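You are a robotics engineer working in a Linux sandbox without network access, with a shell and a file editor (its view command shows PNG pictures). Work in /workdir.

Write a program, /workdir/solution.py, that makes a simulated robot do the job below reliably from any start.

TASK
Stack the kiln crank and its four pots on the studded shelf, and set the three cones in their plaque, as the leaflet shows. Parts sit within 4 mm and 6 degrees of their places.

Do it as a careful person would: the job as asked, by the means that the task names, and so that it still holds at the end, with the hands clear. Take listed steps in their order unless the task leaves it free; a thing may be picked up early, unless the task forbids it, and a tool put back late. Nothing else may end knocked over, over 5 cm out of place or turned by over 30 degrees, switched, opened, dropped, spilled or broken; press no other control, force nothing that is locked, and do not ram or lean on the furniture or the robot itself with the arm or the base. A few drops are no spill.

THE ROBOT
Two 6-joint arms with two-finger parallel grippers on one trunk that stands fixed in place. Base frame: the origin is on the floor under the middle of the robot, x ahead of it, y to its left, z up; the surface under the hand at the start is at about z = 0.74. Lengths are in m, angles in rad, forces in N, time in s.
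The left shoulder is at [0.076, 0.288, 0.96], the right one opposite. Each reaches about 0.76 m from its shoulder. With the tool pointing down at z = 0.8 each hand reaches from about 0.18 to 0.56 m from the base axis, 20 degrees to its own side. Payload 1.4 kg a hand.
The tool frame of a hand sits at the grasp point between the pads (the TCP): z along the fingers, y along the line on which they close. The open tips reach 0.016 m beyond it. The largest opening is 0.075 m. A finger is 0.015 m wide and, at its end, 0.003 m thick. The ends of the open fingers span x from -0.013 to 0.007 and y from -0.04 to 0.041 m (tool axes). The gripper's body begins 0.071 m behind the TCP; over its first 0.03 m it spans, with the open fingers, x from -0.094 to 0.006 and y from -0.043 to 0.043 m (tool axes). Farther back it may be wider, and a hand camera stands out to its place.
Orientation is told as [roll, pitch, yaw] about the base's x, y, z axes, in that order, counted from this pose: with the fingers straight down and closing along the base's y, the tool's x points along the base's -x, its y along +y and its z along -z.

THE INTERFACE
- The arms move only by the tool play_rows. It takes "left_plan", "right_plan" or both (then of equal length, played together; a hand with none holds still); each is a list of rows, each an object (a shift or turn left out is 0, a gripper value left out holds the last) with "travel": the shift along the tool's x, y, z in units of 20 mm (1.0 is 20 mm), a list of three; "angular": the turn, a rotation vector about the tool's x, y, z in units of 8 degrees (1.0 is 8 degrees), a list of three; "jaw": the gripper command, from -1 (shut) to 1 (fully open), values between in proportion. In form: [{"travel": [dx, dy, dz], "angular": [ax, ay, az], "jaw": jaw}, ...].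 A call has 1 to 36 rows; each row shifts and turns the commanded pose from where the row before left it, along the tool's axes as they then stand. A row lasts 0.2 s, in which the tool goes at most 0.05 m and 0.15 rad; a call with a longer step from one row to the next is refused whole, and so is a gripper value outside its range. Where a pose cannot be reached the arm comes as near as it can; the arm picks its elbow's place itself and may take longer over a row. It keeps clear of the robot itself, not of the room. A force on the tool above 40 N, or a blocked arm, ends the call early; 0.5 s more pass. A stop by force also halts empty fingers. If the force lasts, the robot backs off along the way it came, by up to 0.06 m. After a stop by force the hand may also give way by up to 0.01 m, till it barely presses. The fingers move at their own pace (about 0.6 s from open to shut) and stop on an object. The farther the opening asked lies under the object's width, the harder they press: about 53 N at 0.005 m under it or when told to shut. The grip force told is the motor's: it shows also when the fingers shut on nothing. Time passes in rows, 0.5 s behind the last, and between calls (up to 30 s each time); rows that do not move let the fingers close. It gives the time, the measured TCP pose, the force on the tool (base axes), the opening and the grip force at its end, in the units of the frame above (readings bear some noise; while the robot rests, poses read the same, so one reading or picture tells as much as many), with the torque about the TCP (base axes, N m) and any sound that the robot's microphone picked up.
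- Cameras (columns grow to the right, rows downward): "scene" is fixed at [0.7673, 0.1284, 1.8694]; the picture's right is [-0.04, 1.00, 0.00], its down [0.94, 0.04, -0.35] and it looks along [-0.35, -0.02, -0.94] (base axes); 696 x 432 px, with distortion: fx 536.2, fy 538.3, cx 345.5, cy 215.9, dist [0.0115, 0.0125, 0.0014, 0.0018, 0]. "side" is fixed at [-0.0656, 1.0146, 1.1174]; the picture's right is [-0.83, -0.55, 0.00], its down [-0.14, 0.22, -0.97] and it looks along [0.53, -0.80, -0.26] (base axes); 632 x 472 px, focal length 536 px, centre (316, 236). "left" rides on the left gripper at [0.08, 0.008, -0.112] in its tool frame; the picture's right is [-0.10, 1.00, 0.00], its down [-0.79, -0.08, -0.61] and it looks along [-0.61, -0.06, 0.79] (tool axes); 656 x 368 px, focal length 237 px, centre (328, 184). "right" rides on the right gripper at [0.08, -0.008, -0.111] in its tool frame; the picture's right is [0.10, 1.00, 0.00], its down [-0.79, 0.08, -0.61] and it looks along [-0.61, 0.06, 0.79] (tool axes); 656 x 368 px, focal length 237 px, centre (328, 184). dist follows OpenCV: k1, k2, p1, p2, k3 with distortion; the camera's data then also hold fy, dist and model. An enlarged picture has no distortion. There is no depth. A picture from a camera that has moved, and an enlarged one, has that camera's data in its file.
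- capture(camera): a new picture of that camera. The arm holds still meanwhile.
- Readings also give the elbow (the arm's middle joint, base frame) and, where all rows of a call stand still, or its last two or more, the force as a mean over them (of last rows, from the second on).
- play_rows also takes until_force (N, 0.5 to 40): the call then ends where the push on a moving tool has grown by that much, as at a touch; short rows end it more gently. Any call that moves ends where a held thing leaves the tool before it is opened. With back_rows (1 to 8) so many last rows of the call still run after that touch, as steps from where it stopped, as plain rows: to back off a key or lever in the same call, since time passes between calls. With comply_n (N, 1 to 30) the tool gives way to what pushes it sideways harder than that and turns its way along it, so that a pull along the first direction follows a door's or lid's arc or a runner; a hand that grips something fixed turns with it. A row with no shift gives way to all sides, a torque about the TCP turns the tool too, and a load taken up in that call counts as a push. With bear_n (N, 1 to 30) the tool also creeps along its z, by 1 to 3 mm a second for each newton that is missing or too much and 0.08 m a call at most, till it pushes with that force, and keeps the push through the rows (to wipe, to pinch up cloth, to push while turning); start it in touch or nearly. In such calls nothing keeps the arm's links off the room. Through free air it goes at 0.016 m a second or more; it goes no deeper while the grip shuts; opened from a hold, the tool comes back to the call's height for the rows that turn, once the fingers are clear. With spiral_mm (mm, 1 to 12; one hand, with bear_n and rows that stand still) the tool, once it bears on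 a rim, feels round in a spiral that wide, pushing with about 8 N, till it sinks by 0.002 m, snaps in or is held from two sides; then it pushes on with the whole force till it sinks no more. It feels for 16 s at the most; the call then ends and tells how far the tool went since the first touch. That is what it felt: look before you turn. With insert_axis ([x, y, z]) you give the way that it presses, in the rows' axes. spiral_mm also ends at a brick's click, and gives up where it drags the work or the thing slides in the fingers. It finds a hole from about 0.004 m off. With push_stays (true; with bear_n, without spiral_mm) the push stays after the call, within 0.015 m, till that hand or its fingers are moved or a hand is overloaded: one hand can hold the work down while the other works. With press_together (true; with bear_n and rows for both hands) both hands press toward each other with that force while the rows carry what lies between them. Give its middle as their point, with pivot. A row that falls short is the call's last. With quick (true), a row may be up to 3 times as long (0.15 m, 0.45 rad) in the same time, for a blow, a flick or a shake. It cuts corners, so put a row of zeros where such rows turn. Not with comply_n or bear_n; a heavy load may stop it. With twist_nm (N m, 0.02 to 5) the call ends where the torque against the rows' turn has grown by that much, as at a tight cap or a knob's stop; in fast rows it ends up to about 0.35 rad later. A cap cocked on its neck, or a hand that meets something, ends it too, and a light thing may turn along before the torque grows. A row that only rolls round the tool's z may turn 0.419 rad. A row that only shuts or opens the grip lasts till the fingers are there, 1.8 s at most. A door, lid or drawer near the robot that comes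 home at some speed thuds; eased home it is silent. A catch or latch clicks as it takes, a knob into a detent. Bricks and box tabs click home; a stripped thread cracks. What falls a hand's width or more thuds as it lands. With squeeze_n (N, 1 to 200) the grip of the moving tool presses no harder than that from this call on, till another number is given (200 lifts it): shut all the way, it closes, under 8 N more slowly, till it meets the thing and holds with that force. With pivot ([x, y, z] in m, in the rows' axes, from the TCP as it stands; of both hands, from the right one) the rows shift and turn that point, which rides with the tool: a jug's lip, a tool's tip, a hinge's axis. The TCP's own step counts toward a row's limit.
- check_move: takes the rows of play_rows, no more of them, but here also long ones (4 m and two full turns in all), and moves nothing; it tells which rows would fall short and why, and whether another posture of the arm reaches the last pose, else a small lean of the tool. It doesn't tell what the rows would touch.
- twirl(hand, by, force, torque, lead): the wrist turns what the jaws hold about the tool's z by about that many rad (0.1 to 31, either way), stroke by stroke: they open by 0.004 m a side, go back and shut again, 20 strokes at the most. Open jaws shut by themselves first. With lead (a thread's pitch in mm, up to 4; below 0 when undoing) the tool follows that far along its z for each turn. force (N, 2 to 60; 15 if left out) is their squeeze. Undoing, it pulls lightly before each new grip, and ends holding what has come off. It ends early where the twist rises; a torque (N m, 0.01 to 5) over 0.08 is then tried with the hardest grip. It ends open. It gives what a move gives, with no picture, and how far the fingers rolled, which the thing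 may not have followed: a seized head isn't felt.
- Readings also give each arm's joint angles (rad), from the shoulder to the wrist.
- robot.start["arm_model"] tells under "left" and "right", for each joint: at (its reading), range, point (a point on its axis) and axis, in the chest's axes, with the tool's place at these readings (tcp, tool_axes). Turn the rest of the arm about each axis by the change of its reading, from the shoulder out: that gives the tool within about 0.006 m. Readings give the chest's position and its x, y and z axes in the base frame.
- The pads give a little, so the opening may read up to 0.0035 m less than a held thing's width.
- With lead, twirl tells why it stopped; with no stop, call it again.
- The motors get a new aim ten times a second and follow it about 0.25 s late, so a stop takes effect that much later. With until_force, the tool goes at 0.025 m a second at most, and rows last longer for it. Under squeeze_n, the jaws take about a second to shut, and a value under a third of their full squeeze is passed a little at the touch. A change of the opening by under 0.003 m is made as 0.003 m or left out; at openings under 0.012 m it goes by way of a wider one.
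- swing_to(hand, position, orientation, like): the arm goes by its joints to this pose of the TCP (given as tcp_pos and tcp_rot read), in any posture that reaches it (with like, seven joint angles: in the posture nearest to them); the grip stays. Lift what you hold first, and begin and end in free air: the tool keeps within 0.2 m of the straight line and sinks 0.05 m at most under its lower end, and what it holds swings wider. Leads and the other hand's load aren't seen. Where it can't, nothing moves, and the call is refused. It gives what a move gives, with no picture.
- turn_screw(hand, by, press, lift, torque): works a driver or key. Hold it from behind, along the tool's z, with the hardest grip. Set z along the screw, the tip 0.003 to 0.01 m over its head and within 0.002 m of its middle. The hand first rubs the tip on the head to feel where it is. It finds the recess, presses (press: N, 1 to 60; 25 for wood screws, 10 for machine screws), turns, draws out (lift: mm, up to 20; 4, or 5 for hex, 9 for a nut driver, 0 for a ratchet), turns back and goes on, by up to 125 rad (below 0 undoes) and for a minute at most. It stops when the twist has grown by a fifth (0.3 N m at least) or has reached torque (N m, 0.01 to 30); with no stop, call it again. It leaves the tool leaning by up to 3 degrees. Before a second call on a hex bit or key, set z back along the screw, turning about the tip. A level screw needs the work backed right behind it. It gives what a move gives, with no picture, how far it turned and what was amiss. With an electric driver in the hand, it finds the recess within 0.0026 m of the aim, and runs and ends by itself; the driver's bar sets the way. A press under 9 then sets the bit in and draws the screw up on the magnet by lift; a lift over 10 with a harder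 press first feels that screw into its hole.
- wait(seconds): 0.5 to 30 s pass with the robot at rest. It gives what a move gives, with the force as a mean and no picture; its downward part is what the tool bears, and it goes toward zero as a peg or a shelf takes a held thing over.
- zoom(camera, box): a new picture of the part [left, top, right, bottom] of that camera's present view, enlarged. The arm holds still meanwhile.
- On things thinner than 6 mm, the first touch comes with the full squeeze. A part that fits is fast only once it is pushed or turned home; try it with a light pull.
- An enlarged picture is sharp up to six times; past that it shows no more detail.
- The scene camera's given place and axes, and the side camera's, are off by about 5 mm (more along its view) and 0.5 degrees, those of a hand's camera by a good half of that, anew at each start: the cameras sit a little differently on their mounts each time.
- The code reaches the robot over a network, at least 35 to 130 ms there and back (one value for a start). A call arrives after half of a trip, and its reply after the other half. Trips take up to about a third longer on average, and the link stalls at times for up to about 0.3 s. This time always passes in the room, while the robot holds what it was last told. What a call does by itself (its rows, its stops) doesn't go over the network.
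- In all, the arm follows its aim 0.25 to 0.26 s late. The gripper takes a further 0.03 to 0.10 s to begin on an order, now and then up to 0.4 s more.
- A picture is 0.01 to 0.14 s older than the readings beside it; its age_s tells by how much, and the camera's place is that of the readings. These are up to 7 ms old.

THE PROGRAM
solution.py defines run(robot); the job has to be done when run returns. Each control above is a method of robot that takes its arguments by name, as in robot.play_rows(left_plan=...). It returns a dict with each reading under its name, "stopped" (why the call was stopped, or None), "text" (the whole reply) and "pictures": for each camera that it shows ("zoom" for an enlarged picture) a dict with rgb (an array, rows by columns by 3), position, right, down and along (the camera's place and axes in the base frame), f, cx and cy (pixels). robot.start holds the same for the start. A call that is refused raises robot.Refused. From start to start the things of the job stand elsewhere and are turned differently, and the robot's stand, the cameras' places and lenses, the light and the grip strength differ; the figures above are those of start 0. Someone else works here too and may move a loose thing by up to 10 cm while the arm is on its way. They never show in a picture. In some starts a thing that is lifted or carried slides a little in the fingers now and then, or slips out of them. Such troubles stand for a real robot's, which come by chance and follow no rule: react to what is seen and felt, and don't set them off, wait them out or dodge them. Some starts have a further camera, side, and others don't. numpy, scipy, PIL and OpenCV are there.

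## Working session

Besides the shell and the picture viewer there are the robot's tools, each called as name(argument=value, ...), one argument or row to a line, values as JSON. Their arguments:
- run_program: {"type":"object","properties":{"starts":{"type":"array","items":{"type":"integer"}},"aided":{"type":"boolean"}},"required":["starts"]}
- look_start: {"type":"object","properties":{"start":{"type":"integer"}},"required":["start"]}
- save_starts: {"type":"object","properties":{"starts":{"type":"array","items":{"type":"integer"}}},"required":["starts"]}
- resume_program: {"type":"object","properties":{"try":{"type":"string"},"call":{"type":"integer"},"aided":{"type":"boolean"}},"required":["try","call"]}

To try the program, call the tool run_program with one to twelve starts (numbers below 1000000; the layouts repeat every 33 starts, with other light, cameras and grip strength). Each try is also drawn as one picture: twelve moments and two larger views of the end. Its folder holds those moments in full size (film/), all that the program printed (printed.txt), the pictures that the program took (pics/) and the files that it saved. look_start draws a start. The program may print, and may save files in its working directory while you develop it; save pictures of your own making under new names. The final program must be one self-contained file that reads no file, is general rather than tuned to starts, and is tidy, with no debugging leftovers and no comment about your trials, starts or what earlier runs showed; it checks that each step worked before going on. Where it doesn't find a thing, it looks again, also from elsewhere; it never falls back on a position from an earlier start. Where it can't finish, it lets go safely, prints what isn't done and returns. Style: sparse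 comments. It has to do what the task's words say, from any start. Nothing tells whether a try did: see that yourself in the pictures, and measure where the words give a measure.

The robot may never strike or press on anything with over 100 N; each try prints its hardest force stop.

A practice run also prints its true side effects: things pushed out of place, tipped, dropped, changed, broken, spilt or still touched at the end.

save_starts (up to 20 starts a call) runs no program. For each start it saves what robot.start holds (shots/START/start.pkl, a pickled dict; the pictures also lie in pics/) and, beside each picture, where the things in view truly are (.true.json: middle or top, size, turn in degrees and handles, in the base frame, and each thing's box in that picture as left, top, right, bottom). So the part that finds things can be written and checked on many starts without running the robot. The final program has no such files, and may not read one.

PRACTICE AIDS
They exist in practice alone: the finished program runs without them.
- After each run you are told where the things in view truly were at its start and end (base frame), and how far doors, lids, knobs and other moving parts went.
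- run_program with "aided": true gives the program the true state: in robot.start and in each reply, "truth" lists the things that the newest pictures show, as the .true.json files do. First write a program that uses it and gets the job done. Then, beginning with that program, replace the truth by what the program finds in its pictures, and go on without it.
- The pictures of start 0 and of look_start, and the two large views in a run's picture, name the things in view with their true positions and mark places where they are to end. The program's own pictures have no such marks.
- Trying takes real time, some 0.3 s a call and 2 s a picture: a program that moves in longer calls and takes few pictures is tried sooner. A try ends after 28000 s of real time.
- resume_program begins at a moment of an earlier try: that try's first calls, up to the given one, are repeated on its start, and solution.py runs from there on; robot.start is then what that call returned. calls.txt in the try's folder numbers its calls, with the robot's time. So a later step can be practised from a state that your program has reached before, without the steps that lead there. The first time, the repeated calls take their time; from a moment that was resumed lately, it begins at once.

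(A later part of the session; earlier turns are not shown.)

run_program(
  starts=[224,230,211,217,210,214,205,207,208,209],
)

```text
start 224: the program ran to its end; ended at 1031 s after 710 calls; force stops 0; side effects: none; picture: runs/041_start224/film.png
truly, at the start (base frame, m): studded kiln shelf middle [0.432, 0.201, 0.752], turned -100.0 degrees; blue sake cup middle [0.44, -0.069, 0.768], turned -56.0 degrees; tall crank pillar middle [0.38, 0.031, 0.785], turned 35.0 degrees; tall crank pillar middle [0.512, -0.275, 0.785], turned 147.0 degrees; tall crank pillar middle [0.369, -0.033, 0.785], turned -87.0 degrees; three-armed setter middle [0.29, 0.419, 0.746], turned -92.0 degrees; pink ramekin middle [0.392, -0.271, 0.755], turned -97.0 degrees; short crank pillar middle [0.221, -0.045, 0.77], turned 61.0 degrees; short crank pillar middle [0.351, -0.124, 0.77], turned 57.0 degrees; short crank pillar middle [0.533, -0.056, 0.77], turned -19.0 degrees; three-armed setter middle [0.5, 0.424, 0.746], turned -85.0 degrees; green ramekin middle [0.265, -0.269, 0.755], turned -140.0 degrees; short crank pillar middle [0.51, 0.012, 0.77], turned -54.0 degrees; short crank pillar middle [0.409, -0.175, 0.77], turned -179.0 degrees; short crank pillar middle [0.324, 0.05, 0.77], turned 171.0 degrees; three-armed setter middle [0.39, 0.623, 0.746], turned -32.0 degrees
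truly, at the end (base frame, m): studded kiln shelf middle [0.432, 0.201, 0.752], turned -100.0 degrees; blue sake cup middle [0.455, 0.198, 0.784], turned -37.0 degrees; tall crank pillar middle [0.526, 0.183, 0.801], turned 70.0 degrees; tall crank pillar middle [0.407, 0.143, 0.801], turned -164.0 degrees; tall crank pillar middle [0.43, 0.265, 0.801], turned -52.0 degrees; three-armed setter middle [0.442, 0.183, 0.832], turned 139.0 degrees; pink ramekin middle [0.454, 0.198, 0.853], turned -78.0 degrees; short crank pillar middle [0.408, 0.142, 0.92], turned 6.0 degrees; short crank pillar middle [0.43, 0.265, 0.868], turned 92.0 degrees; short crank pillar middle [0.43, 0.265, 0.92], turned -14.0 degrees; three-armed setter middle [0.472, 0.194, 0.884], turned -100.0 degrees; green ramekin middle [0.455, 0.196, 0.905], turned -74.0 degrees; short crank pillar middle [0.526, 0.184, 0.868], turned -34.0 degrees; short crank pillar middle [0.526, 0.184, 0.92], turned -129.0 degrees; short crank pillar middle [0.408, 0.143, 0.868], turned 176.0 degrees; three-armed setter middle [0.472, 0.194, 0.936], turned -100.0 degrees
Done.

start 230: the program ran to its end; ended at 1212 s after 794 calls; force stops 0; side effects: none; picture: runs/041_start230/film.png
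truly, at the start (base frame, m): studded kiln shelf middle [0.586, 0.101, 0.752], turned -91.0 degrees; blue sake cup middle [0.336, -0.302, 0.768], turned -29.0 degrees; tall crank pillar middle [0.43, -0.155, 0.785], turned 47.0 degrees; tall crank pillar middle [0.479, -0.289, 0.785], turned -106.0 degrees; tall crank pillar middle [0.678, -0.07, 0.785], turned 48.0 degrees; three-armed setter middle [0.425, 0.305, 0.746], turned -87.0 degrees; pink ramekin middle [0.617, -0.176, 0.755], turned 61.0 degrees; short crank pillar middle [0.368, 0.149, 0.77], turned 134.0 degrees; short crank pillar middle [0.562, -0.386, 0.77], turned 57.0 degrees; short crank pillar middle [0.532, -0.051, 0.77], turned -16.0 degrees; three-armed setter middle [0.592, 0.311, 0.746], turned -83.0 degrees; green ramekin middle [0.654, -0.317, 0.755], turned 166.0 degrees; short crank pillar middle [0.393, 0.051, 0.77], turned -23.0 degrees; short crank pillar middle [0.55, -0.245, 0.77], turned -93.0 degrees; short crank pillar middle [0.437, -0.208, 0.77], turned 90.0 degrees; three-armed setter middle [0.468, 0.512, 0.746], turned -163.0 degrees
truly, at the end (base frame, m): studded kiln shelf middle [0.586, 0.101, 0.752], turned -91.0 degrees; blue sake cup middle [0.609, 0.101, 0.784], turned 15.0 degrees; tall crank pillar middle [0.68, 0.1, 0.801], turned 92.0 degrees; tall crank pillar middle [0.572, 0.164, 0.801], turned -61.0 degrees; tall crank pillar middle [0.57, 0.039, 0.801], turned 78.0 degrees; three-armed setter middle [0.626, 0.101, 0.832], turned -91.0 degrees; pink ramekin middle [0.609, 0.102, 0.853], turned 135.0 degrees; short crank pillar middle [0.573, 0.164, 0.868], turned 148.0 degrees; short crank pillar middle [0.572, 0.038, 0.92], turned 101.0 degrees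; short crank pillar middle [0.571, 0.038, 0.868], turned -17.0 degrees; three-armed setter middle [0.626, 0.101, 0.884], turned -90.0 degrees; green ramekin middle [0.609, 0.102, 0.905], turned -143.0 degrees; short crank pillar middle [0.68, 0.101, 0.868], turned 6.0 degrees; short crank pillar middle [0.573, 0.163, 0.92], turned -33.0 degrees; short crank pillar middle [0.68, 0.1, 0.92], turned 134.0 degrees; three-armed setter middle [0.6, 0.084, 0.936], turned 150.0 degrees
Setback: the green is not where it was
Done.

start 211: the program ran to its end; ended at 1375 s after 940 calls; force stops 0; side effects: none; picture: runs/041_start211/film.png
truly, at the start (base frame, m): studded kiln shelf middle [0.622, 0.037, 0.752], turned -93.0 degrees; blue sake cup middle [0.662, -0.362, 0.768], turned -140.0 degrees; tall crank pillar middle [0.418, -0.007, 0.785], turned -146.0 degrees; tall crank pillar middle [0.41, -0.152, 0.785], turned -171.0 degrees; tall crank pillar middle [0.652, -0.287, 0.785], turned -63.0 degrees; three-armed setter middle [0.498, 0.247, 0.746], turned -81.0 degrees; pink ramekin middle [0.563, -0.127, 0.755], turned 81.0 degrees; short crank pillar middle [0.563, -0.264, 0.77], turned 160.0 degrees; short crank pillar middle [0.644, -0.447, 0.77], turned -118.0 degrees; short crank pillar middle [0.422, -0.408, 0.77], turned 38.0 degrees; three-armed setter middle [0.68, 0.251, 0.746], turned -83.0 degrees; green ramekin middle [0.575, -0.37, 0.755], turned -85.0 degrees; short crank pillar middle [0.405, 0.059, 0.77], turned 155.0 degrees; short crank pillar middle [0.404, -0.21, 0.77], turned 18.0 degrees; short crank pillar middle [0.696, -0.162, 0.77], turned -23.0 degrees; three-armed setter middle [0.545, 0.462, 0.746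], turned 22.0 degrees
truly, at the end (base frame, m): studded kiln shelf middle [0.622, 0.037, 0.752], turned -93.0 degrees; blue sake cup middle [0.645, 0.037, 0.784], turned -128.0 degrees; tall crank pillar middle [0.611, 0.1, 0.801], turned -117.0 degrees; tall crank pillar middle [0.715, 0.032, 0.801], turned -125.0 degrees; tall crank pillar middle [0.606, -0.024, 0.801], turned -40.0 degrees; three-armed setter middle [0.662, 0.034, 0.832], turned -93.0 degrees; pink ramekin middle [0.643, 0.037, 0.853], turned 108.0 degrees; short crank pillar middle [0.612, 0.099, 0.92], turned -142.0 degrees; short crank pillar middle [0.606, -0.025, 0.868], turned -61.0 degrees; short crank pillar middle [0.717, 0.032, 0.92], turned 113.0 degrees; three-armed setter middle [0.664, 0.033, 0.936], turned -93.0 degrees; green ramekin middle [0.645, 0.037, 0.905], turned -88.0 degrees; short crank pillar middle [0.611, 0.099, 0.868], turned -106.0 degrees; short crank pillar middle [0.716, 0.032, 0.868], turned 90.0 degrees; short crank pillar middle [0.607, -0.026, 0.92], turned -11.0 degrees; three-armed setter middle [0.663, 0.034, 0.884], turned -92.0 degrees
Setback: the left arm was stopped: stopped in row 7 (left hand): the held thing left the tool; the commanded pose is now the measured one
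Setback: the short has slid in the fingers
Setback: the left arm was stopped: stopped in row 4 (left hand): the held thing left the tool; the commanded pose is now the measured one
Setback: the green is not where it was
Done.

start 217: the program ran to its end; ended at 1359 s after 516 calls; force stops 0; side effects: none; picture: runs/041_start217/film.png
truly, at the start (base frame, m): studded kiln shelf middle [0.583, 0.151, 0.752], turned 179.0 degrees; blue sake cup middle [0.628, -0.293, 0.768], turned -157.0 degrees; tall crank pillar middle [0.602, -0.02, 0.785], turned 148.0 degrees; tall crank pillar middle [0.526, -0.065, 0.785], turned 111.0 degrees; tall crank pillar middle [0.522, -0.312, 0.785], turned -38.0 degrees; three-armed setter middle [0.466, 0.382, 0.746], turned -89.0 degrees; pink ramekin middle [0.613, -0.196, 0.755], turned 95.0 degrees; short crank pillar middle [0.692, -0.202, 0.77], turned 56.0 degrees; short crank pillar middle [0.362, -0.057, 0.77], turned 69.0 degrees; short crank pillar middle [0.457, -0.262, 0.77], turned -94.0 degrees; three-armed setter middle [0.638, 0.369, 0.746], turned -91.0 degrees; green ramekin middle [0.596, -0.103, 0.755], turned -74.0 degrees; short crank pillar middle [0.532, -0.233, 0.77], turned -111.0 degrees; short crank pillar middle [0.385, 0.181, 0.77], turned 40.0 degrees; short crank pillar middle [0.684, -0.103, 0.77], turned -10.0 degrees; three-armed setter middle [0.45, 0.578, 0.746], turned -13.0 degrees
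truly, at the end (base frame, m): studded kiln shelf middle [0.583, 0.151, 0.752], turned 179.0 degrees; blue sake cup middle [0.584, 0.129, 0.784], turned -158.0 degrees; tall crank pillar middle [0.583, 0.057, 0.801], turned 163.0 degrees; tall crank pillar middle [0.645, 0.165, 0.801], turned 170.0 degrees; tall crank pillar middle [0.522, 0.166, 0.801], turned 7.0 degrees; three-armed setter middle [0.466, 0.382, 0.746], turned -89.0 degrees; pink ramekin middle [0.596, -0.151, 0.769], turned 84.0 degrees; short crank pillar middle [0.692, -0.202, 0.77], turned 56.0 degrees; short crank pillar middle [0.362, -0.057, 0.77], turned 69.0 degrees; short crank pillar middle [0.457, -0.262, 0.77], turned -94.0 degrees; three-armed setter middle [0.638, 0.369, 0.746], turned -91.0 degrees; green ramekin middle [0.596, -0.102, 0.755], turned -73.0 degrees; short crank pillar middle [0.532, -0.233, 0.77], turned -111.0 degrees; short crank pillar middle [0.385, 0.181, 0.77], turned 40.0 degrees; short crank pillar middle [0.684, -0.103, 0.77], turned -10.0 degrees; three-armed setter middle [0.599, 0.138, 0.832], turned -61.0 degrees
Setback: the right arm was stopped: stopped in row 11 (right hand): the held thing left the tool; the commanded pose is now the measured one
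Setback: the pink is not where it was
Setback: no arm can bring a pink part to its place
Setback: the pink is not where it was
Setback: no arm can bring a pink part to its place
Setback: the pink is not where it was
Setback: no arm can bring a pink part to its place
Setback: the pink is not where it was
Setback: no arm can bring a pink part to its place
Setback: the pink is not where it was
Setback: no arm can bring a pink part to its place
Not done: the pink part is not in its place, nor what follows it in the leaflet.

start 210: the program ran to its end; ended at 1042 s after 702 calls; force stops 0; side effects: none; picture: runs/041_start210/film.png
truly, at the start (base frame, m): studded kiln shelf middle [0.509, 0.147, 0.752], turned -89.0 degrees; blue sake cup middle [0.526, -0.061, 0.768], turned -20.0 degrees; tall crank pillar middle [0.459, -0.332, 0.785], turned -52.0 degrees; tall crank pillar middle [0.621, -0.263, 0.785], turned -64.0 degrees; tall crank pillar middle [0.366, -0.153, 0.785], turned -120.0 degrees; three-armed setter middle [0.405, 0.351, 0.746], turned -90.0 degrees; pink ramekin middle [0.615, -0.087, 0.755], turned 61.0 degrees; short crank pillar middle [0.318, 0.046, 0.77], turned -90.0 degrees; short crank pillar middle [0.44, -0.005, 0.77], turned 29.0 degrees; short crank pillar middle [0.38, -0.309, 0.77], turned -1.0 degrees; three-armed setter middle [0.573, 0.35, 0.746], turned -89.0 degrees; green ramekin middle [0.437, -0.224, 0.755], turned -100.0 degrees; short crank pillar middle [0.319, -0.106, 0.77], turned 101.0 degrees; short crank pillar middle [0.529, -0.253, 0.77], turned 112.0 degrees; short crank pillar middle [0.434, -0.069, 0.77], turned -39.0 degrees; three-armed setter middle [0.45, 0.531, 0.746],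 turned -69.0 degrees
truly, at the end (base frame, m): studded kiln shelf middle [0.509, 0.147, 0.752], turned -89.0 degrees; blue sake cup middle [0.532, 0.147, 0.784], turned 11.0 degrees; tall crank pillar middle [0.493, 0.209, 0.801], turned -6.0 degrees; tall crank pillar middle [0.497, 0.085, 0.801], turned -19.0 degrees; tall crank pillar middle [0.603, 0.15, 0.801], turned -74.0 degrees; three-armed setter middle [0.522, 0.131, 0.884], turned 151.0 degrees; pink ramekin middle [0.533, 0.149, 0.853], turned 91.0 degrees; short crank pillar middle [0.603, 0.149, 0.868], turned -59.0 degrees; short crank pillar middle [0.497, 0.085, 0.868], turned 74.0 degrees; short crank pillar middle [0.603, 0.15, 0.92], turned 59.0 degrees; three-armed setter middle [0.549, 0.148, 0.936], turned -88.0 degrees; green ramekin middle [0.532, 0.147, 0.905], turned -85.0 degrees; short crank pillar middle [0.494, 0.209, 0.868], turned 147.0 degrees; short crank pillar middle [0.494, 0.209, 0.92], turned -143.0 degrees; short crank pillar middle [0.497, 0.084, 0.92], turned -39.0 degrees; three-armed setter middle [0.523, 0.133, 0.832], turned 152.0 degrees
Done.

start 214: the program ran to its end; ended at 1084 s after 745 calls; force stops 0; side effects: none; picture: runs/041_start214/film.png
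truly, at the start (base frame, m): studded kiln shelf middle [0.539, 0.159, 0.752], turned -86.0 degrees; blue sake cup middle [0.592, -0.324, 0.768], turned -123.0 degrees; tall crank pillar middle [0.527, 0.021, 0.785], turned 6.0 degrees; tall crank pillar middle [0.305, -0.072, 0.785], turned 27.0 degrees; tall crank pillar middle [0.473, -0.138, 0.785], turned 172.0 degrees; three-armed setter middle [0.412, 0.365, 0.746], turned -89.0 degrees; pink ramekin middle [0.445, -0.324, 0.755], turned -88.0 degrees; short crank pillar middle [0.568, -0.059, 0.77], turned 37.0 degrees; short crank pillar middle [0.474, -0.072, 0.77], turned 68.0 degrees; short crank pillar middle [0.379, -0.298, 0.77], turned 119.0 degrees; three-armed setter middle [0.568, 0.363, 0.746], turned -92.0 degrees; green ramekin middle [0.457, -0.215, 0.755], turned 21.0 degrees; short crank pillar middle [0.608, -0.119, 0.77], turned -34.0 degrees; short crank pillar middle [0.327, -0.259, 0.77], turned -175.0 degrees; short crank pillar middle [0.334, 0.081, 0.77], turned 103.0 degrees; three-armed setter middle [0.428, 0.565, 0.746], turned 154.0 degrees
truly, at the end (base frame, m): studded kiln shelf middle [0.539, 0.159, 0.752], turned -86.0 degrees; blue sake cup middle [0.561, 0.161, 0.784], turned -103.0 degrees; tall crank pillar middle [0.632, 0.166, 0.801], turned 25.0 degrees; tall crank pillar middle [0.53, 0.095, 0.801], turned 61.0 degrees; tall crank pillar middle [0.52, 0.22, 0.801], turned -124.0 degrees; three-armed setter middle [0.58, 0.162, 0.936], turned -86.0 degrees; pink ramekin middle [0.562, 0.159, 0.853], turned 65.0 degrees; short crank pillar middle [0.633, 0.166, 0.92], turned 72.0 degrees; short crank pillar middle [0.53, 0.096, 0.868], turned 72.0 degrees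; short crank pillar middle [0.522, 0.219, 0.92], turned 139.0 degrees; three-armed setter middle [0.578, 0.162, 0.884], turned -85.0 degrees; green ramekin middle [0.563, 0.161, 0.905], turned 55.0 degrees; short crank pillar middle [0.531, 0.096, 0.92], turned -15.0 degrees; short crank pillar middle [0.521, 0.22, 0.868], turned -126.0 degrees; short crank pillar middle [0.632, 0.166, 0.868], turned 137.0 degrees; three-armed setter middle [0.551, 0.175, 0.832], turned 35.0 degrees
Done.

start 205: the program ran to its end; ended at 1087 s after 706 calls; force stops 0; side effects: none; picture: runs/041_start205/film.png
truly, at the start (base frame, m): studded kiln shelf middle [0.44, 0.116, 0.752], turned -91.0 degrees; blue sake cup middle [0.218, -0.288, 0.768], turned -171.0 degrees; tall crank pillar middle [0.333, -0.214, 0.785], turned -172.0 degrees; tall crank pillar middle [0.443, -0.299, 0.785], turned -89.0 degrees; tall crank pillar middle [0.454, -0.087, 0.785], turned 128.0 degrees; three-armed setter middle [0.272, 0.329, 0.746], turned -89.0 degrees; pink ramekin middle [0.39, -0.37, 0.755], turned -149.0 degrees; short crank pillar middle [0.529, -0.095, 0.77], turned -164.0 degrees; short crank pillar middle [0.309, -0.343, 0.77], turned 60.0 degrees; short crank pillar middle [0.291, 0.026, 0.77], turned 113.0 degrees; three-armed setter middle [0.442, 0.343, 0.746], turned -84.0 degrees; green ramekin middle [0.483, -0.208, 0.755], turned -123.0 degrees; short crank pillar middle [0.243, -0.084, 0.77], turned 51.0 degrees; short crank pillar middle [0.29, 0.141, 0.77], turned -75.0 degrees; short crank pillar middle [0.497, -0.024, 0.77], turned 148.0 degrees; three-armed setter middle [0.387, 0.536, 0.746], turned 14.0 degrees
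truly, at the end (base frame, m): studded kiln shelf middle [0.44, 0.116, 0.752], turned -91.0 degrees; blue sake cup middle [0.462, 0.116, 0.784], turned -81.0 degrees; tall crank pillar middle [0.427, 0.178, 0.801], turned -127.0 degrees; tall crank pillar middle [0.425, 0.053, 0.801], turned -44.0 degrees; tall crank pillar middle [0.535, 0.115, 0.801], turned 172.0 degrees; three-armed setter middle [0.48, 0.114, 0.936], turned -91.0 degrees; pink ramekin middle [0.462, 0.116, 0.853], turned -89.0 degrees; short crank pillar middle [0.535, 0.114, 0.92], turned -149.0 degrees; short crank pillar middle [0.426, 0.053, 0.92], turned 149.0 degrees; short crank pillar middle [0.427, 0.178, 0.92], turned 113.0 degrees; three-armed setter middle [0.48, 0.115, 0.884], turned -91.0 degrees; green ramekin middle [0.462, 0.115, 0.905], turned -94.0 degrees; short crank pillar middle [0.535, 0.114, 0.868], turned 125.0 degrees; short crank pillar middle [0.426, 0.178, 0.868], turned -76.0 degrees; short crank pillar middle [0.426, 0.053, 0.868], turned 147.0 degrees; three-armed setter middle [0.48, 0.115, 0.832], turned -90.0 degrees
Done.

start 207: the program ran to its end; ended at 997 s after 731 calls; force stops 0; side effects: none; picture: runs/041_start207/film.png
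truly, at the start (base frame, m): studded kiln shelf middle [0.561, 0.257, 0.752], turned -89.0 degrees; blue sake cup middle [0.562, -0.083, 0.768], turned 45.0 degrees; tall crank pillar middle [0.41, 0.225, 0.785], turned 39.0 degrees; tall crank pillar middle [0.612, 0.119, 0.785], turned -159.0 degrees; tall crank pillar middle [0.51, 0.116, 0.785], turned 161.0 degrees; three-armed setter middle [0.427, 0.458, 0.746], turned -87.0 degrees; pink ramekin middle [0.669, -0.209, 0.755], turned -86.0 degrees; short crank pillar middle [0.512, 0.005, 0.77], turned -100.0 degrees; short crank pillar middle [0.381, -0.126, 0.77], turned -116.0 degrees; short crank pillar middle [0.361, 0.15, 0.77], turned -172.0 degrees; three-armed setter middle [0.636, 0.478, 0.746], turned -116.0 degrees; green ramekin middle [0.487, -0.209, 0.755], turned 152.0 degrees; short crank pillar middle [0.556, 0.069, 0.77], turned -20.0 degrees; short crank pillar middle [0.389, 0.29, 0.77], turned -108.0 degrees; short crank pillar middle [0.363, 0.233, 0.77], turned 23.0 degrees; three-armed setter middle [0.399, 0.657, 0.746], turned 43.0 degrees
truly, at the end (base frame, m): studded kiln shelf middle [0.561, 0.257, 0.752], turned -89.0 degrees; blue sake cup middle [0.583, 0.258, 0.784], turned 92.0 degrees; tall crank pillar middle [0.655, 0.258, 0.801], turned 54.0 degrees; tall crank pillar middle [0.546, 0.319, 0.801], turned -143.0 degrees; tall crank pillar middle [0.548, 0.195, 0.801], turned 160.0 degrees; three-armed setter middle [0.601, 0.257, 0.832], turned -89.0 degrees; pink ramekin middle [0.583, 0.258, 0.853], turned -56.0 degrees; short crank pillar middle [0.548, 0.194, 0.868], turned -70.0 degrees; short crank pillar middle [0.546, 0.319, 0.92], turned -85.0 degrees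; short crank pillar middle [0.654, 0.259, 0.868], turned -142.0 degrees; three-armed setter middle [0.6, 0.258, 0.936], turned -89.0 degrees; green ramekin middle [0.582, 0.259, 0.905], turned -148.0 degrees; short crank pillar middle [0.548, 0.195, 0.92], turned -19.0 degrees; short crank pillar middle [0.654, 0.259, 0.92], turned -108.0 degrees; short crank pillar middle [0.546, 0.319, 0.868], turned 22.0 degrees; three-armed setter middle [0.573, 0.273, 0.884], turned 32.0 degrees
Done.

start 208: the program ran to its end; ended at 1120 s after 723 calls; force stops 0; side effects: none; picture: runs/041_start208/film.png
truly, at the start (base frame, m): studded kiln shelf middle [0.542, 0.104, 0.752], turned -90.0 degrees; blue sake cup middle [0.537, -0.202, 0.768], turned -85.0 degrees; tall crank pillar middle [0.326, -0.167, 0.785], turned 139.0 degrees; tall crank pillar middle [0.497, -0.113, 0.785], turned -109.0 degrees; tall crank pillar middle [0.408, -0.36, 0.785], turned -51.0 degrees; three-armed setter middle [0.414, 0.316, 0.746], turned -92.0 degrees; pink ramekin middle [0.52, -0.276, 0.755], turned -90.0 degrees; short crank pillar middle [0.305, 0.022, 0.77], turned -9.0 degrees; short crank pillar middle [0.597, -0.172, 0.77], turned 172.0 degrees; short crank pillar middle [0.496, -0.04, 0.77], turned 26.0 degrees; three-armed setter middle [0.594, 0.309, 0.746], turned -98.0 degrees; green ramekin middle [0.434, -0.255, 0.755], turned -111.0 degrees; short crank pillar middle [0.563, -0.088, 0.77], turned 109.0 degrees; short crank pillar middle [0.559, -0.031, 0.77], turned -154.0 degrees; short crank pillar middle [0.346, -0.224, 0.77], turned 124.0 degrees; three-armed setter middle [0.476, 0.505, 0.746], turned -165.0 degrees
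truly, at the end (base frame, m): studded kiln shelf middle [0.542, 0.104, 0.752], turned -90.0 degrees; blue sake cup middle [0.566, 0.105, 0.784], turned -89.0 degrees; tall crank pillar middle [0.637, 0.104, 0.801], turned -176.0 degrees; tall crank pillar middle [0.529, 0.166, 0.801], turned -79.0 degrees; tall crank pillar middle [0.528, 0.041, 0.801], turned -6.0 degrees; three-armed setter middle [0.582, 0.104, 0.884], turned -90.0 degrees; pink ramekin middle [0.566, 0.105, 0.853], turned -45.0 degrees; short crank pillar middle [0.529, 0.167, 0.868], turned 21.0 degrees; short crank pillar middle [0.528, 0.042, 0.92], turned -173.0 degrees; short crank pillar middle [0.528, 0.042, 0.868], turned 26.0 degrees; three-armed setter middle [0.582, 0.104, 0.936], turned -90.0 degrees; green ramekin middle [0.565, 0.106, 0.905], turned -67.0 degrees; short crank pillar middle [0.529, 0.167, 0.92], turned 110.0 degrees; short crank pillar middle [0.637, 0.105, 0.92], turned -169.0 degrees; short crank pillar middle [0.637, 0.104, 0.868], turned 171.0 degrees; three-armed setter middle [0.555, 0.088, 0.832], turned 150.0 degrees
Done.

start 209: the program ran to its end; ended at 1124 s after 752 calls; force stops 0; side effects: none; picture: runs/041_start209/film.png
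truly, at the start (base frame, m): studded kiln shelf middle [0.547, 0.203, 0.752], turned -89.0 degrees; blue sake cup middle [0.603, -0.165, 0.768], turned 59.0 degrees; tall crank pillar middle [0.516, -0.185, 0.785], turned -164.0 degrees; tall crank pillar middle [0.56, -0.261, 0.785], turned 38.0 degrees; tall crank pillar middle [0.464, 0.056, 0.785], turned 12.0 degrees; three-armed setter middle [0.398, 0.412, 0.746], turned -90.0 degrees; pink ramekin middle [0.51, -0.102, 0.755], turned 173.0 degrees; short crank pillar middle [0.522, 0.042, 0.77], turned -136.0 degrees; short crank pillar middle [0.592, 0.052, 0.77], turned -9.0 degrees; short crank pillar middle [0.342, 0.137, 0.77], turned 60.0 degrees; three-armed setter middle [0.579, 0.447, 0.746], turned 162.0 degrees; green ramekin middle [0.375, -0.133, 0.755], turned 173.0 degrees; short crank pillar middle [0.58, -0.022, 0.77], turned 173.0 degrees; short crank pillar middle [0.501, -0.038, 0.77], turned -171.0 degrees; short crank pillar middle [0.632, -0.258, 0.77], turned -115.0 degrees; three-armed setter middle [0.338, 0.614, 0.746], turned 42.0 degrees
truly, at the end (base frame, m): studded kiln shelf middle [0.547, 0.203, 0.752], turned -89.0 degrees; blue sake cup middle [0.57, 0.204, 0.784], turned 120.0 degrees; tall crank pillar middle [0.532, 0.264, 0.801], turned -117.0 degrees; tall crank pillar middle [0.534, 0.14, 0.801], turned 69.0 degrees; tall crank pillar middle [0.642, 0.204, 0.801], turned 39.0 degrees; three-armed setter middle [0.587, 0.203, 0.884], turned -88.0 degrees; pink ramekin middle [0.57, 0.203, 0.853], turned -140.0 degrees; short crank pillar middle [0.532, 0.264, 0.868], turned -134.0 degrees; short crank pillar middle [0.532, 0.265, 0.92], turned -23.0 degrees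; short crank pillar middle [0.642, 0.204, 0.868], turned 91.0 degrees; three-armed setter middle [0.561, 0.187, 0.832], turned 152.0 degrees; green ramekin middle [0.569, 0.203, 0.905], turned -156.0 degrees; short crank pillar middle [0.535, 0.139, 0.92], turned -170.0 degrees; short crank pillar middle [0.642, 0.205, 0.92], turned -140.0 degrees; short crank pillar middle [0.535, 0.139, 0.868], turned -83.0 degrees; three-armed setter middle [0.559, 0.218, 0.936], turned 32.0 degrees
Setback: the left arm was stopped: stopped in row 4 (left hand): the held thing left the tool; the commanded pose is now the measured one
Setback: the setter is not where it was
Done.
```

```bash
cd /workdir && cat uend.py && cat umeas.py && python uend.py 041 tmp/a.png 224,0.432,0.201,-100 230,0.586,0.101,-91 211,0.622,0.037,-93 210,0.509,0.147,-89 214,0.539,0.159,-86 205,0.44,0.116,-91 207,0.561,0.257,-89 208,0.542,0.104,-90 209,0.547,0.203,-89
```

```text
# uend.py NNN out: final scene zooms of unaided tries, warped to a view of the shelf; measures yellow and plaque against the shelf
import sys,glob,json,re,cv2,numpy as np; sys.path.insert(0,'src')
from upics import index; from viz import tile
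from job import *
def pic(f):
    j=json.load(open(f[:-3]+'json')); j['rgb']=cv2.imread(f)[:,:,::-1].copy(); return j
def mosaic(parts):
    f=parts[0]['f']; lo=np.min([[-p['cx'],-p['cy']] for p in parts],0); hi=np.max([[p['rgb'].shape[1]-p['cx'],p['rgb'].shape[0]-p['cy']] for p in parts],0)
    rgb=np.zeros((int(hi[1]-lo[1]),int(hi[0]-lo[0]),3),np.uint8); c=-lo
    for p in parts:
        k=f/p['f']; M=np.c_[k*np.eye(2),c-0.5-k*(np.array([p['cx'],p['cy']])-0.5)]
        cv2.warpAffine(p['rgb'],M,rgb.shape[1::-1],rgb,cv2.INTER_LINEAR,cv2.BORDER_TRANSPARENT)
    return {**parts[0],'rgb':rgb,'cx':c[0],'cy':c[1]}
ims=[]
for a in sys.argv[3:]:
    s,x,y,yaw=a.split(','); m,_,_=index('%s_start%s'%(sys.argv[1],s)); ks=sorted(m)
    hand=[k for k in ks if re.search('left|right',m[k])][-1]
    P=mosaic([pic(m[k]) for k in ks if k>hand+1][-9:]); eye=eye_of(P)
    R=rz(math.radians(float(yaw))); o=np.array([float(x),float(y),TABLE])+R@[0,0.0222,0]
    uv=pixels_in((np.array([P['f']]*2),np.array([P['cx'],P['cy']])),eye,o+R@[0,-0.03,0.08]).astype(int)
    im=cv2.getRectSubPix(P['rgb'][:,:,::-1].copy(),(330,330),tuple(map(float,uv))); im=cv2.resize(im,None,fx=1.5,fy=1.5,interpolation=cv2.INTER_CUBIC)
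    cv2.putText(im,s,(4,18),0,0.6,(0,255,255),2); ims.append(im)
tile(ims,sys.argv[2],3 if len(ims)<10 else 4,1.0)
# umeas.py NNN s,x,y,yaw ...: fits shelf, top setter, yellow, plaque and cones to the final scene zooms; offsets in the shelf's frame
import sys; src=open('uend.py').read().split('ims=[]')[0]; exec(src)
for a in sys.argv[2:]:
    s,x,y,yaw=a.split(','); m,_,_=index('%s_start%s'%(sys.argv[1],s)); ks=sorted(m)
    hand=[k for k in ks if re.search('left|right',m[k])][-1]
    P=mosaic([pic(m[k]) for k in ks if k>hand+1][-9:]); eye=eye_of(P); view=View(P,eye)
    R=rz(math.radians(float(yaw))); o=np.array([float(x),float(y),TABLE])+R@[0,0.0222,0]
    mk=lambda k,l:Body(k,SHAPES[k],o+R@np.array(l,float),R)
    shelf=mk('shelf',(0,0,0)); B=[shelf,mk('blue',(0,0,SHELF_TOP))]; z=SHELF_TOP
    for pot,pil,h in LEVELS:
        if pot!='blue': B.append(mk(pot,(0,0,z)))
        B+=[mk(pil,st+z*UP) for st in STUDS]; z+=h; B.append(mk('setter',(0,0,z))); z+=PLATE
    yel=mk('yellow',(0,0,z)); pl=mk('plaque',PLAQUE_AT); cones=[Body(k,SHAPES[k],pl.at(at),R) for k,at in zip(CONES,SOCKETS['plaque'])]
    ideal={b:b.copy() for b in [yel,pl]+cones}; allb=B+[yel,pl]+cones
    fit=Fit([view],B,{b:spread_of(standing_doubt(b,0.0008,0.01)) for b in B[1:]},spread_of(doubt_of(0.006,0.012,0.01,0.01)))
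    fit.sweep(eye,grid(*[(0.03,0.003)]*2,0,0,0,0),4); fit.settle((6,5,4,3,2))
    fit=Fit([view],allb,{b:spread_of(standing_doubt(b,0.004 if b in ideal else 0.0008,0.1 if b in ideal else 0.01)) for b in allb[1:]},spread_of(doubt_of(0.002,0.004,0.003,0.003))); fit.settle((5,4,3,2))
    print(s,'fit %.2f'%fit.support()[0],' '.join('%s %.1f mm %.1f deg (%.2f)'%(b.kind,1000*np.hypot(*(b.p-i.p)[:2]),math.degrees(wrap(b.yaw-i.yaw,2*math.pi)),fit.support([b])[0]) for b,i in ideal.items()))
```

View /workdir/runs/041_start217/film.png

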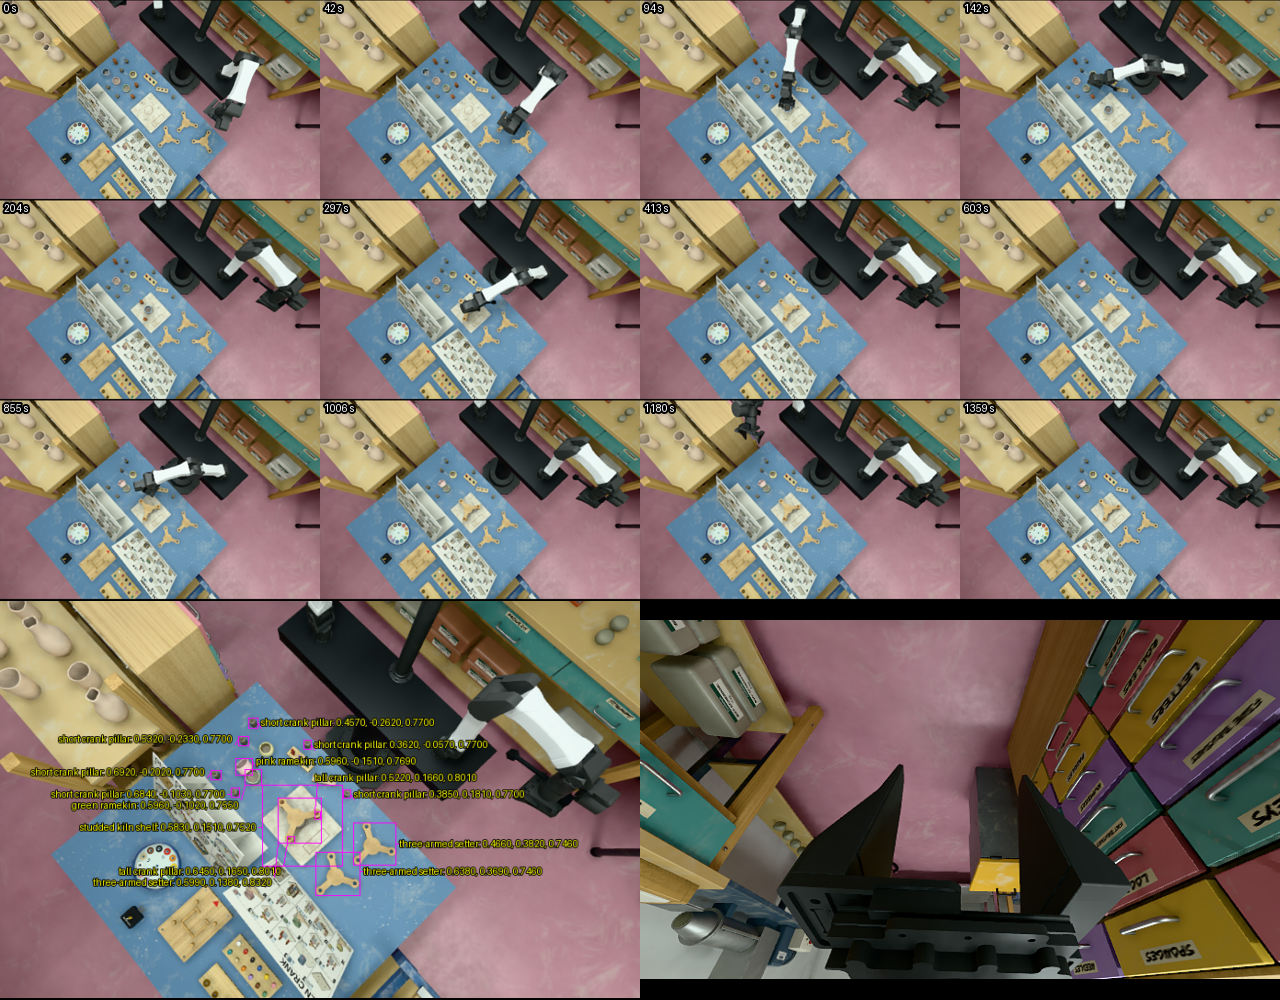

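View /workdir/tmp/a.png

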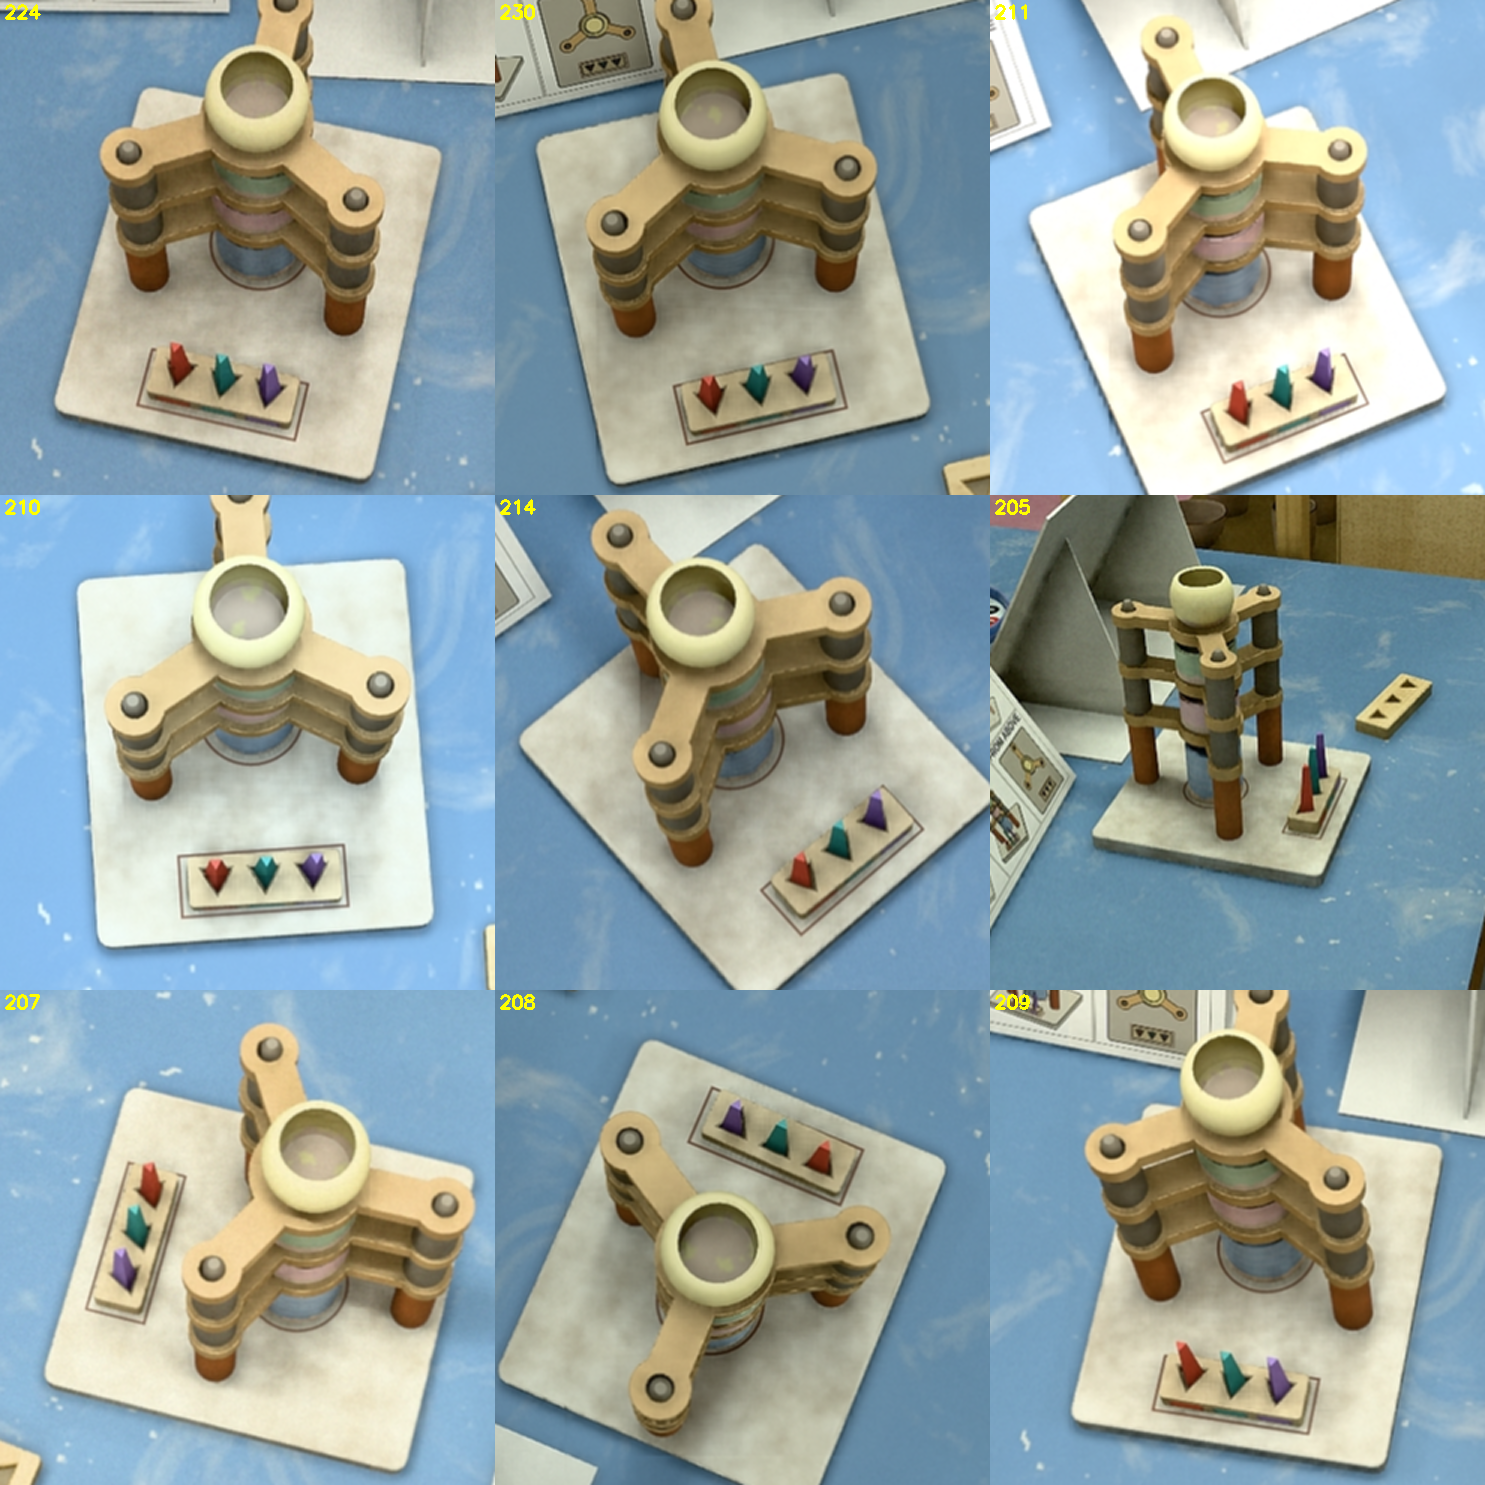

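```bash
cd /workdir && python umeas.py 041 224,0.432,0.201,-100 230,0.586,0.101,-91 211,0.622,0.037,-93 210,0.509,0.147,-89 214,0.539,0.159,-86 205,0.44,0.116,-91 207,0.561,0.257,-89 208,0.542,0.104,-90 209,0.547,0.203,-89; cat upics.py; sed -n 150,260p runs/041_start217/calls.txt | cut -c1-170
```

```text
224 fit 0.86 yellow 0.3 mm 0.0 deg (0.65) plaque 1.6 mm -0.3 deg (0.79) red 1.3 mm 0.1 deg (0.77) teal 0.6 mm 0.2 deg (0.83) purple 0.8 mm 0.0 deg (0.83)
230 fit 0.84 yellow 1.1 mm 0.0 deg (0.68) plaque 0.9 mm -0.1 deg (0.87) red 1.4 mm -0.3 deg (0.97) teal 0.4 mm -0.2 deg (0.88) purple 1.0 mm -0.1 deg (0.88)
211 fit 0.85 yellow 1.1 mm 0.0 deg (0.69) plaque 0.4 mm -0.4 deg (0.81) red 1.5 mm 0.2 deg (0.91) teal 1.0 mm -0.5 deg (0.98) purple 1.1 mm -0.2 deg (0.98)
210 fit 0.80 yellow 2.2 mm 0.0 deg (0.63) plaque 1.3 mm -0.4 deg (0.83) red 0.9 mm -0.0 deg (0.98) teal 1.5 mm -0.1 deg (0.98) purple 1.9 mm -0.0 deg (0.98)
214 fit 0.80 yellow 2.5 mm 0.0 deg (0.67) plaque 1.8 mm -1.1 deg (0.78) red 2.2 mm -0.9 deg (0.97) teal 2.8 mm 0.6 deg (0.82) purple 2.3 mm 0.3 deg (0.98)
205 fit 0.83 yellow 0.6 mm 0.0 deg (0.77) plaque 1.5 mm 0.6 deg (0.87) red 0.7 mm 0.1 deg (0.93) teal 0.9 mm -0.1 deg (0.90) purple 1.8 mm 0.1 deg (0.98)
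207 fit 0.82 yellow 1.9 mm 0.0 deg (0.66) plaque 0.2 mm -0.2 deg (0.84) red 1.7 mm 0.4 deg (0.83) teal 0.6 mm 0.4 deg (0.90) purple 0.9 mm 0.1 deg (0.97)
208 fit 0.81 yellow 1.3 mm 0.0 deg (0.59) plaque 1.8 mm -1.7 deg (0.90) red 0.3 mm -0.2 deg (0.81) teal 2.4 mm 0.4 deg (0.88) purple 2.2 mm 0.1 deg (0.74)
209 fit 0.83 yellow 0.9 mm 0.0 deg (0.68) plaque 0.3 mm -0.8 deg (0.79) red 0.9 mm -1.2 deg (0.92) teal 1.2 mm 0.1 deg (0.90) purple 0.6 mm -0.6 deg (0.98)
# upics.py RUN out cols scale calls...: montage of a try's saved pictures (by call number)
import sys,glob,os; from montage import montage
def index(run):
    d=glob.glob('runs/%s*'%run)[0]
    calls=[int(l.split()[0]) for l in open(d+'/calls.txt') if l.split()[-1] in('capture','zoom')]
    fs=sorted((f for f in glob.glob(d+'/pics/*.png') if int(os.path.basename(f).split('_')[0])),key=lambda f:int(os.path.basename(f).split('_')[0]))
    return dict(zip(calls,fs)),len(calls),len(fs)
if __name__=='__main__':
    run,out,cols,scale=sys.argv[1:5]; m,a,b=index(run); print(a,b)
    ns=[int(n) for n in sys.argv[5:] if int(n) in m]
    montage([m[n] for n in ns],out,int(cols),float(scale),[str(n) for n in ns])
150 251.6 s capture
151 252.1 s zoom
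152 260.8 s play_rows
153 267.6 s play_rows
154 272.7 s play_rows
155 273.7 s play_rows
156 273.9 s capture
157 274.5 s zoom
158 275.8 s play_rows
159 277.1 s play_rows
160 277.2 s capture
161 277.8 s zoom
162 279.0 s play_rows
163 280.1 s play_rows
164 281.1 s play_rows
165 282.6 s play_rows
166 284.0 s play_rows
167 284.1 s capture
168 284.4 s zoom
169 290.8 s play_rows
170 291.0 s capture
171 291.5 s zoom
172 293.3 s play_rows
173 293.4 s capture
174 293.9 s zoom
175 295.8 s play_rows
176 297.4 s play_rows
177 299.0 s play_rows
178 300.0 s play_rows
179 301.1 s play_rows
180 302.1 s play_rows
181 303.2 s play_rows
182 304.3 s play_rows
183 305.9 s wait
184 307.2 s play_rows
185 308.3 s play_rows
186 309.8 s play_rows
187 309.9 s capture
188 310.8 s zoom
189 314.3 s play_rows
190 314.4 s capture
191 314.9 s zoom
192 323.5 s play_rows
193 324.4 s play_rows
194 332.6 s play_rows
195 335.2 s play_rows
196 336.3 s play_rows
197 336.4 s capture
198 336.9 s zoom
199 338.3 s play_rows
200 339.5 s play_rows
201 339.7 s capture
202 340.1 s zoom
203 341.4 s play_rows
204 342.4 s play_rows
205 344.3 s play_rows
206 345.9 s play_rows
207 346.1 s capture
208 346.5 s zoom
209 350.9 s play_rows
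210 353.1 s wait
211 356.1 s play_rows
212 356.3 s capture
213 368.7 s play_rows
214 371.2 s play_rows
215 371.3 s zoom
216 371.4 s zoom
217 371.6 s zoom
218 371.8 s zoom
219 371.9 s zoom
220 372.0 s zoom
221 372.2 s zoom
222 372.3 s zoom
223 375.4 s zoom
224 385.4 s play_rows
225 391.2 s play_rows
226 392.5 s play_rows
227 392.6 s capture
228 393.7 s zoom
229 397.5 s wait
230 399.8 s play_rows
231 399.9 s capture
232 408.9 s play_rows
233 412.8 s play_rows
234 412.9 s zoom
235 413.1 s zoom
236 413.2 s zoom
237 413.4 s zoom
238 413.6 s zoom
239 413.7 s zoom
240 413.9 s zoom
241 414.1 s zoom
242 423.1 s play_rows
243 425.2 s play_rows
244 425.3 s capture
245 428.9 s zoom
246 434.1 s play_rows
247 434.2 s capture
248 438.1 s zoom
249 447.1 s play_rows
250 449.1 s play_rows
251 457.0 s play_rows
252 457.1 s capture
253 464.9 s play_rows
254 465.1 s capture
255 473.4 s play_rows
256 481.5 s play_rows
257 484.1 s play_rows
258 484.2 s capture
259 495.7 s play_rows
260 498.2 s play_rows
```

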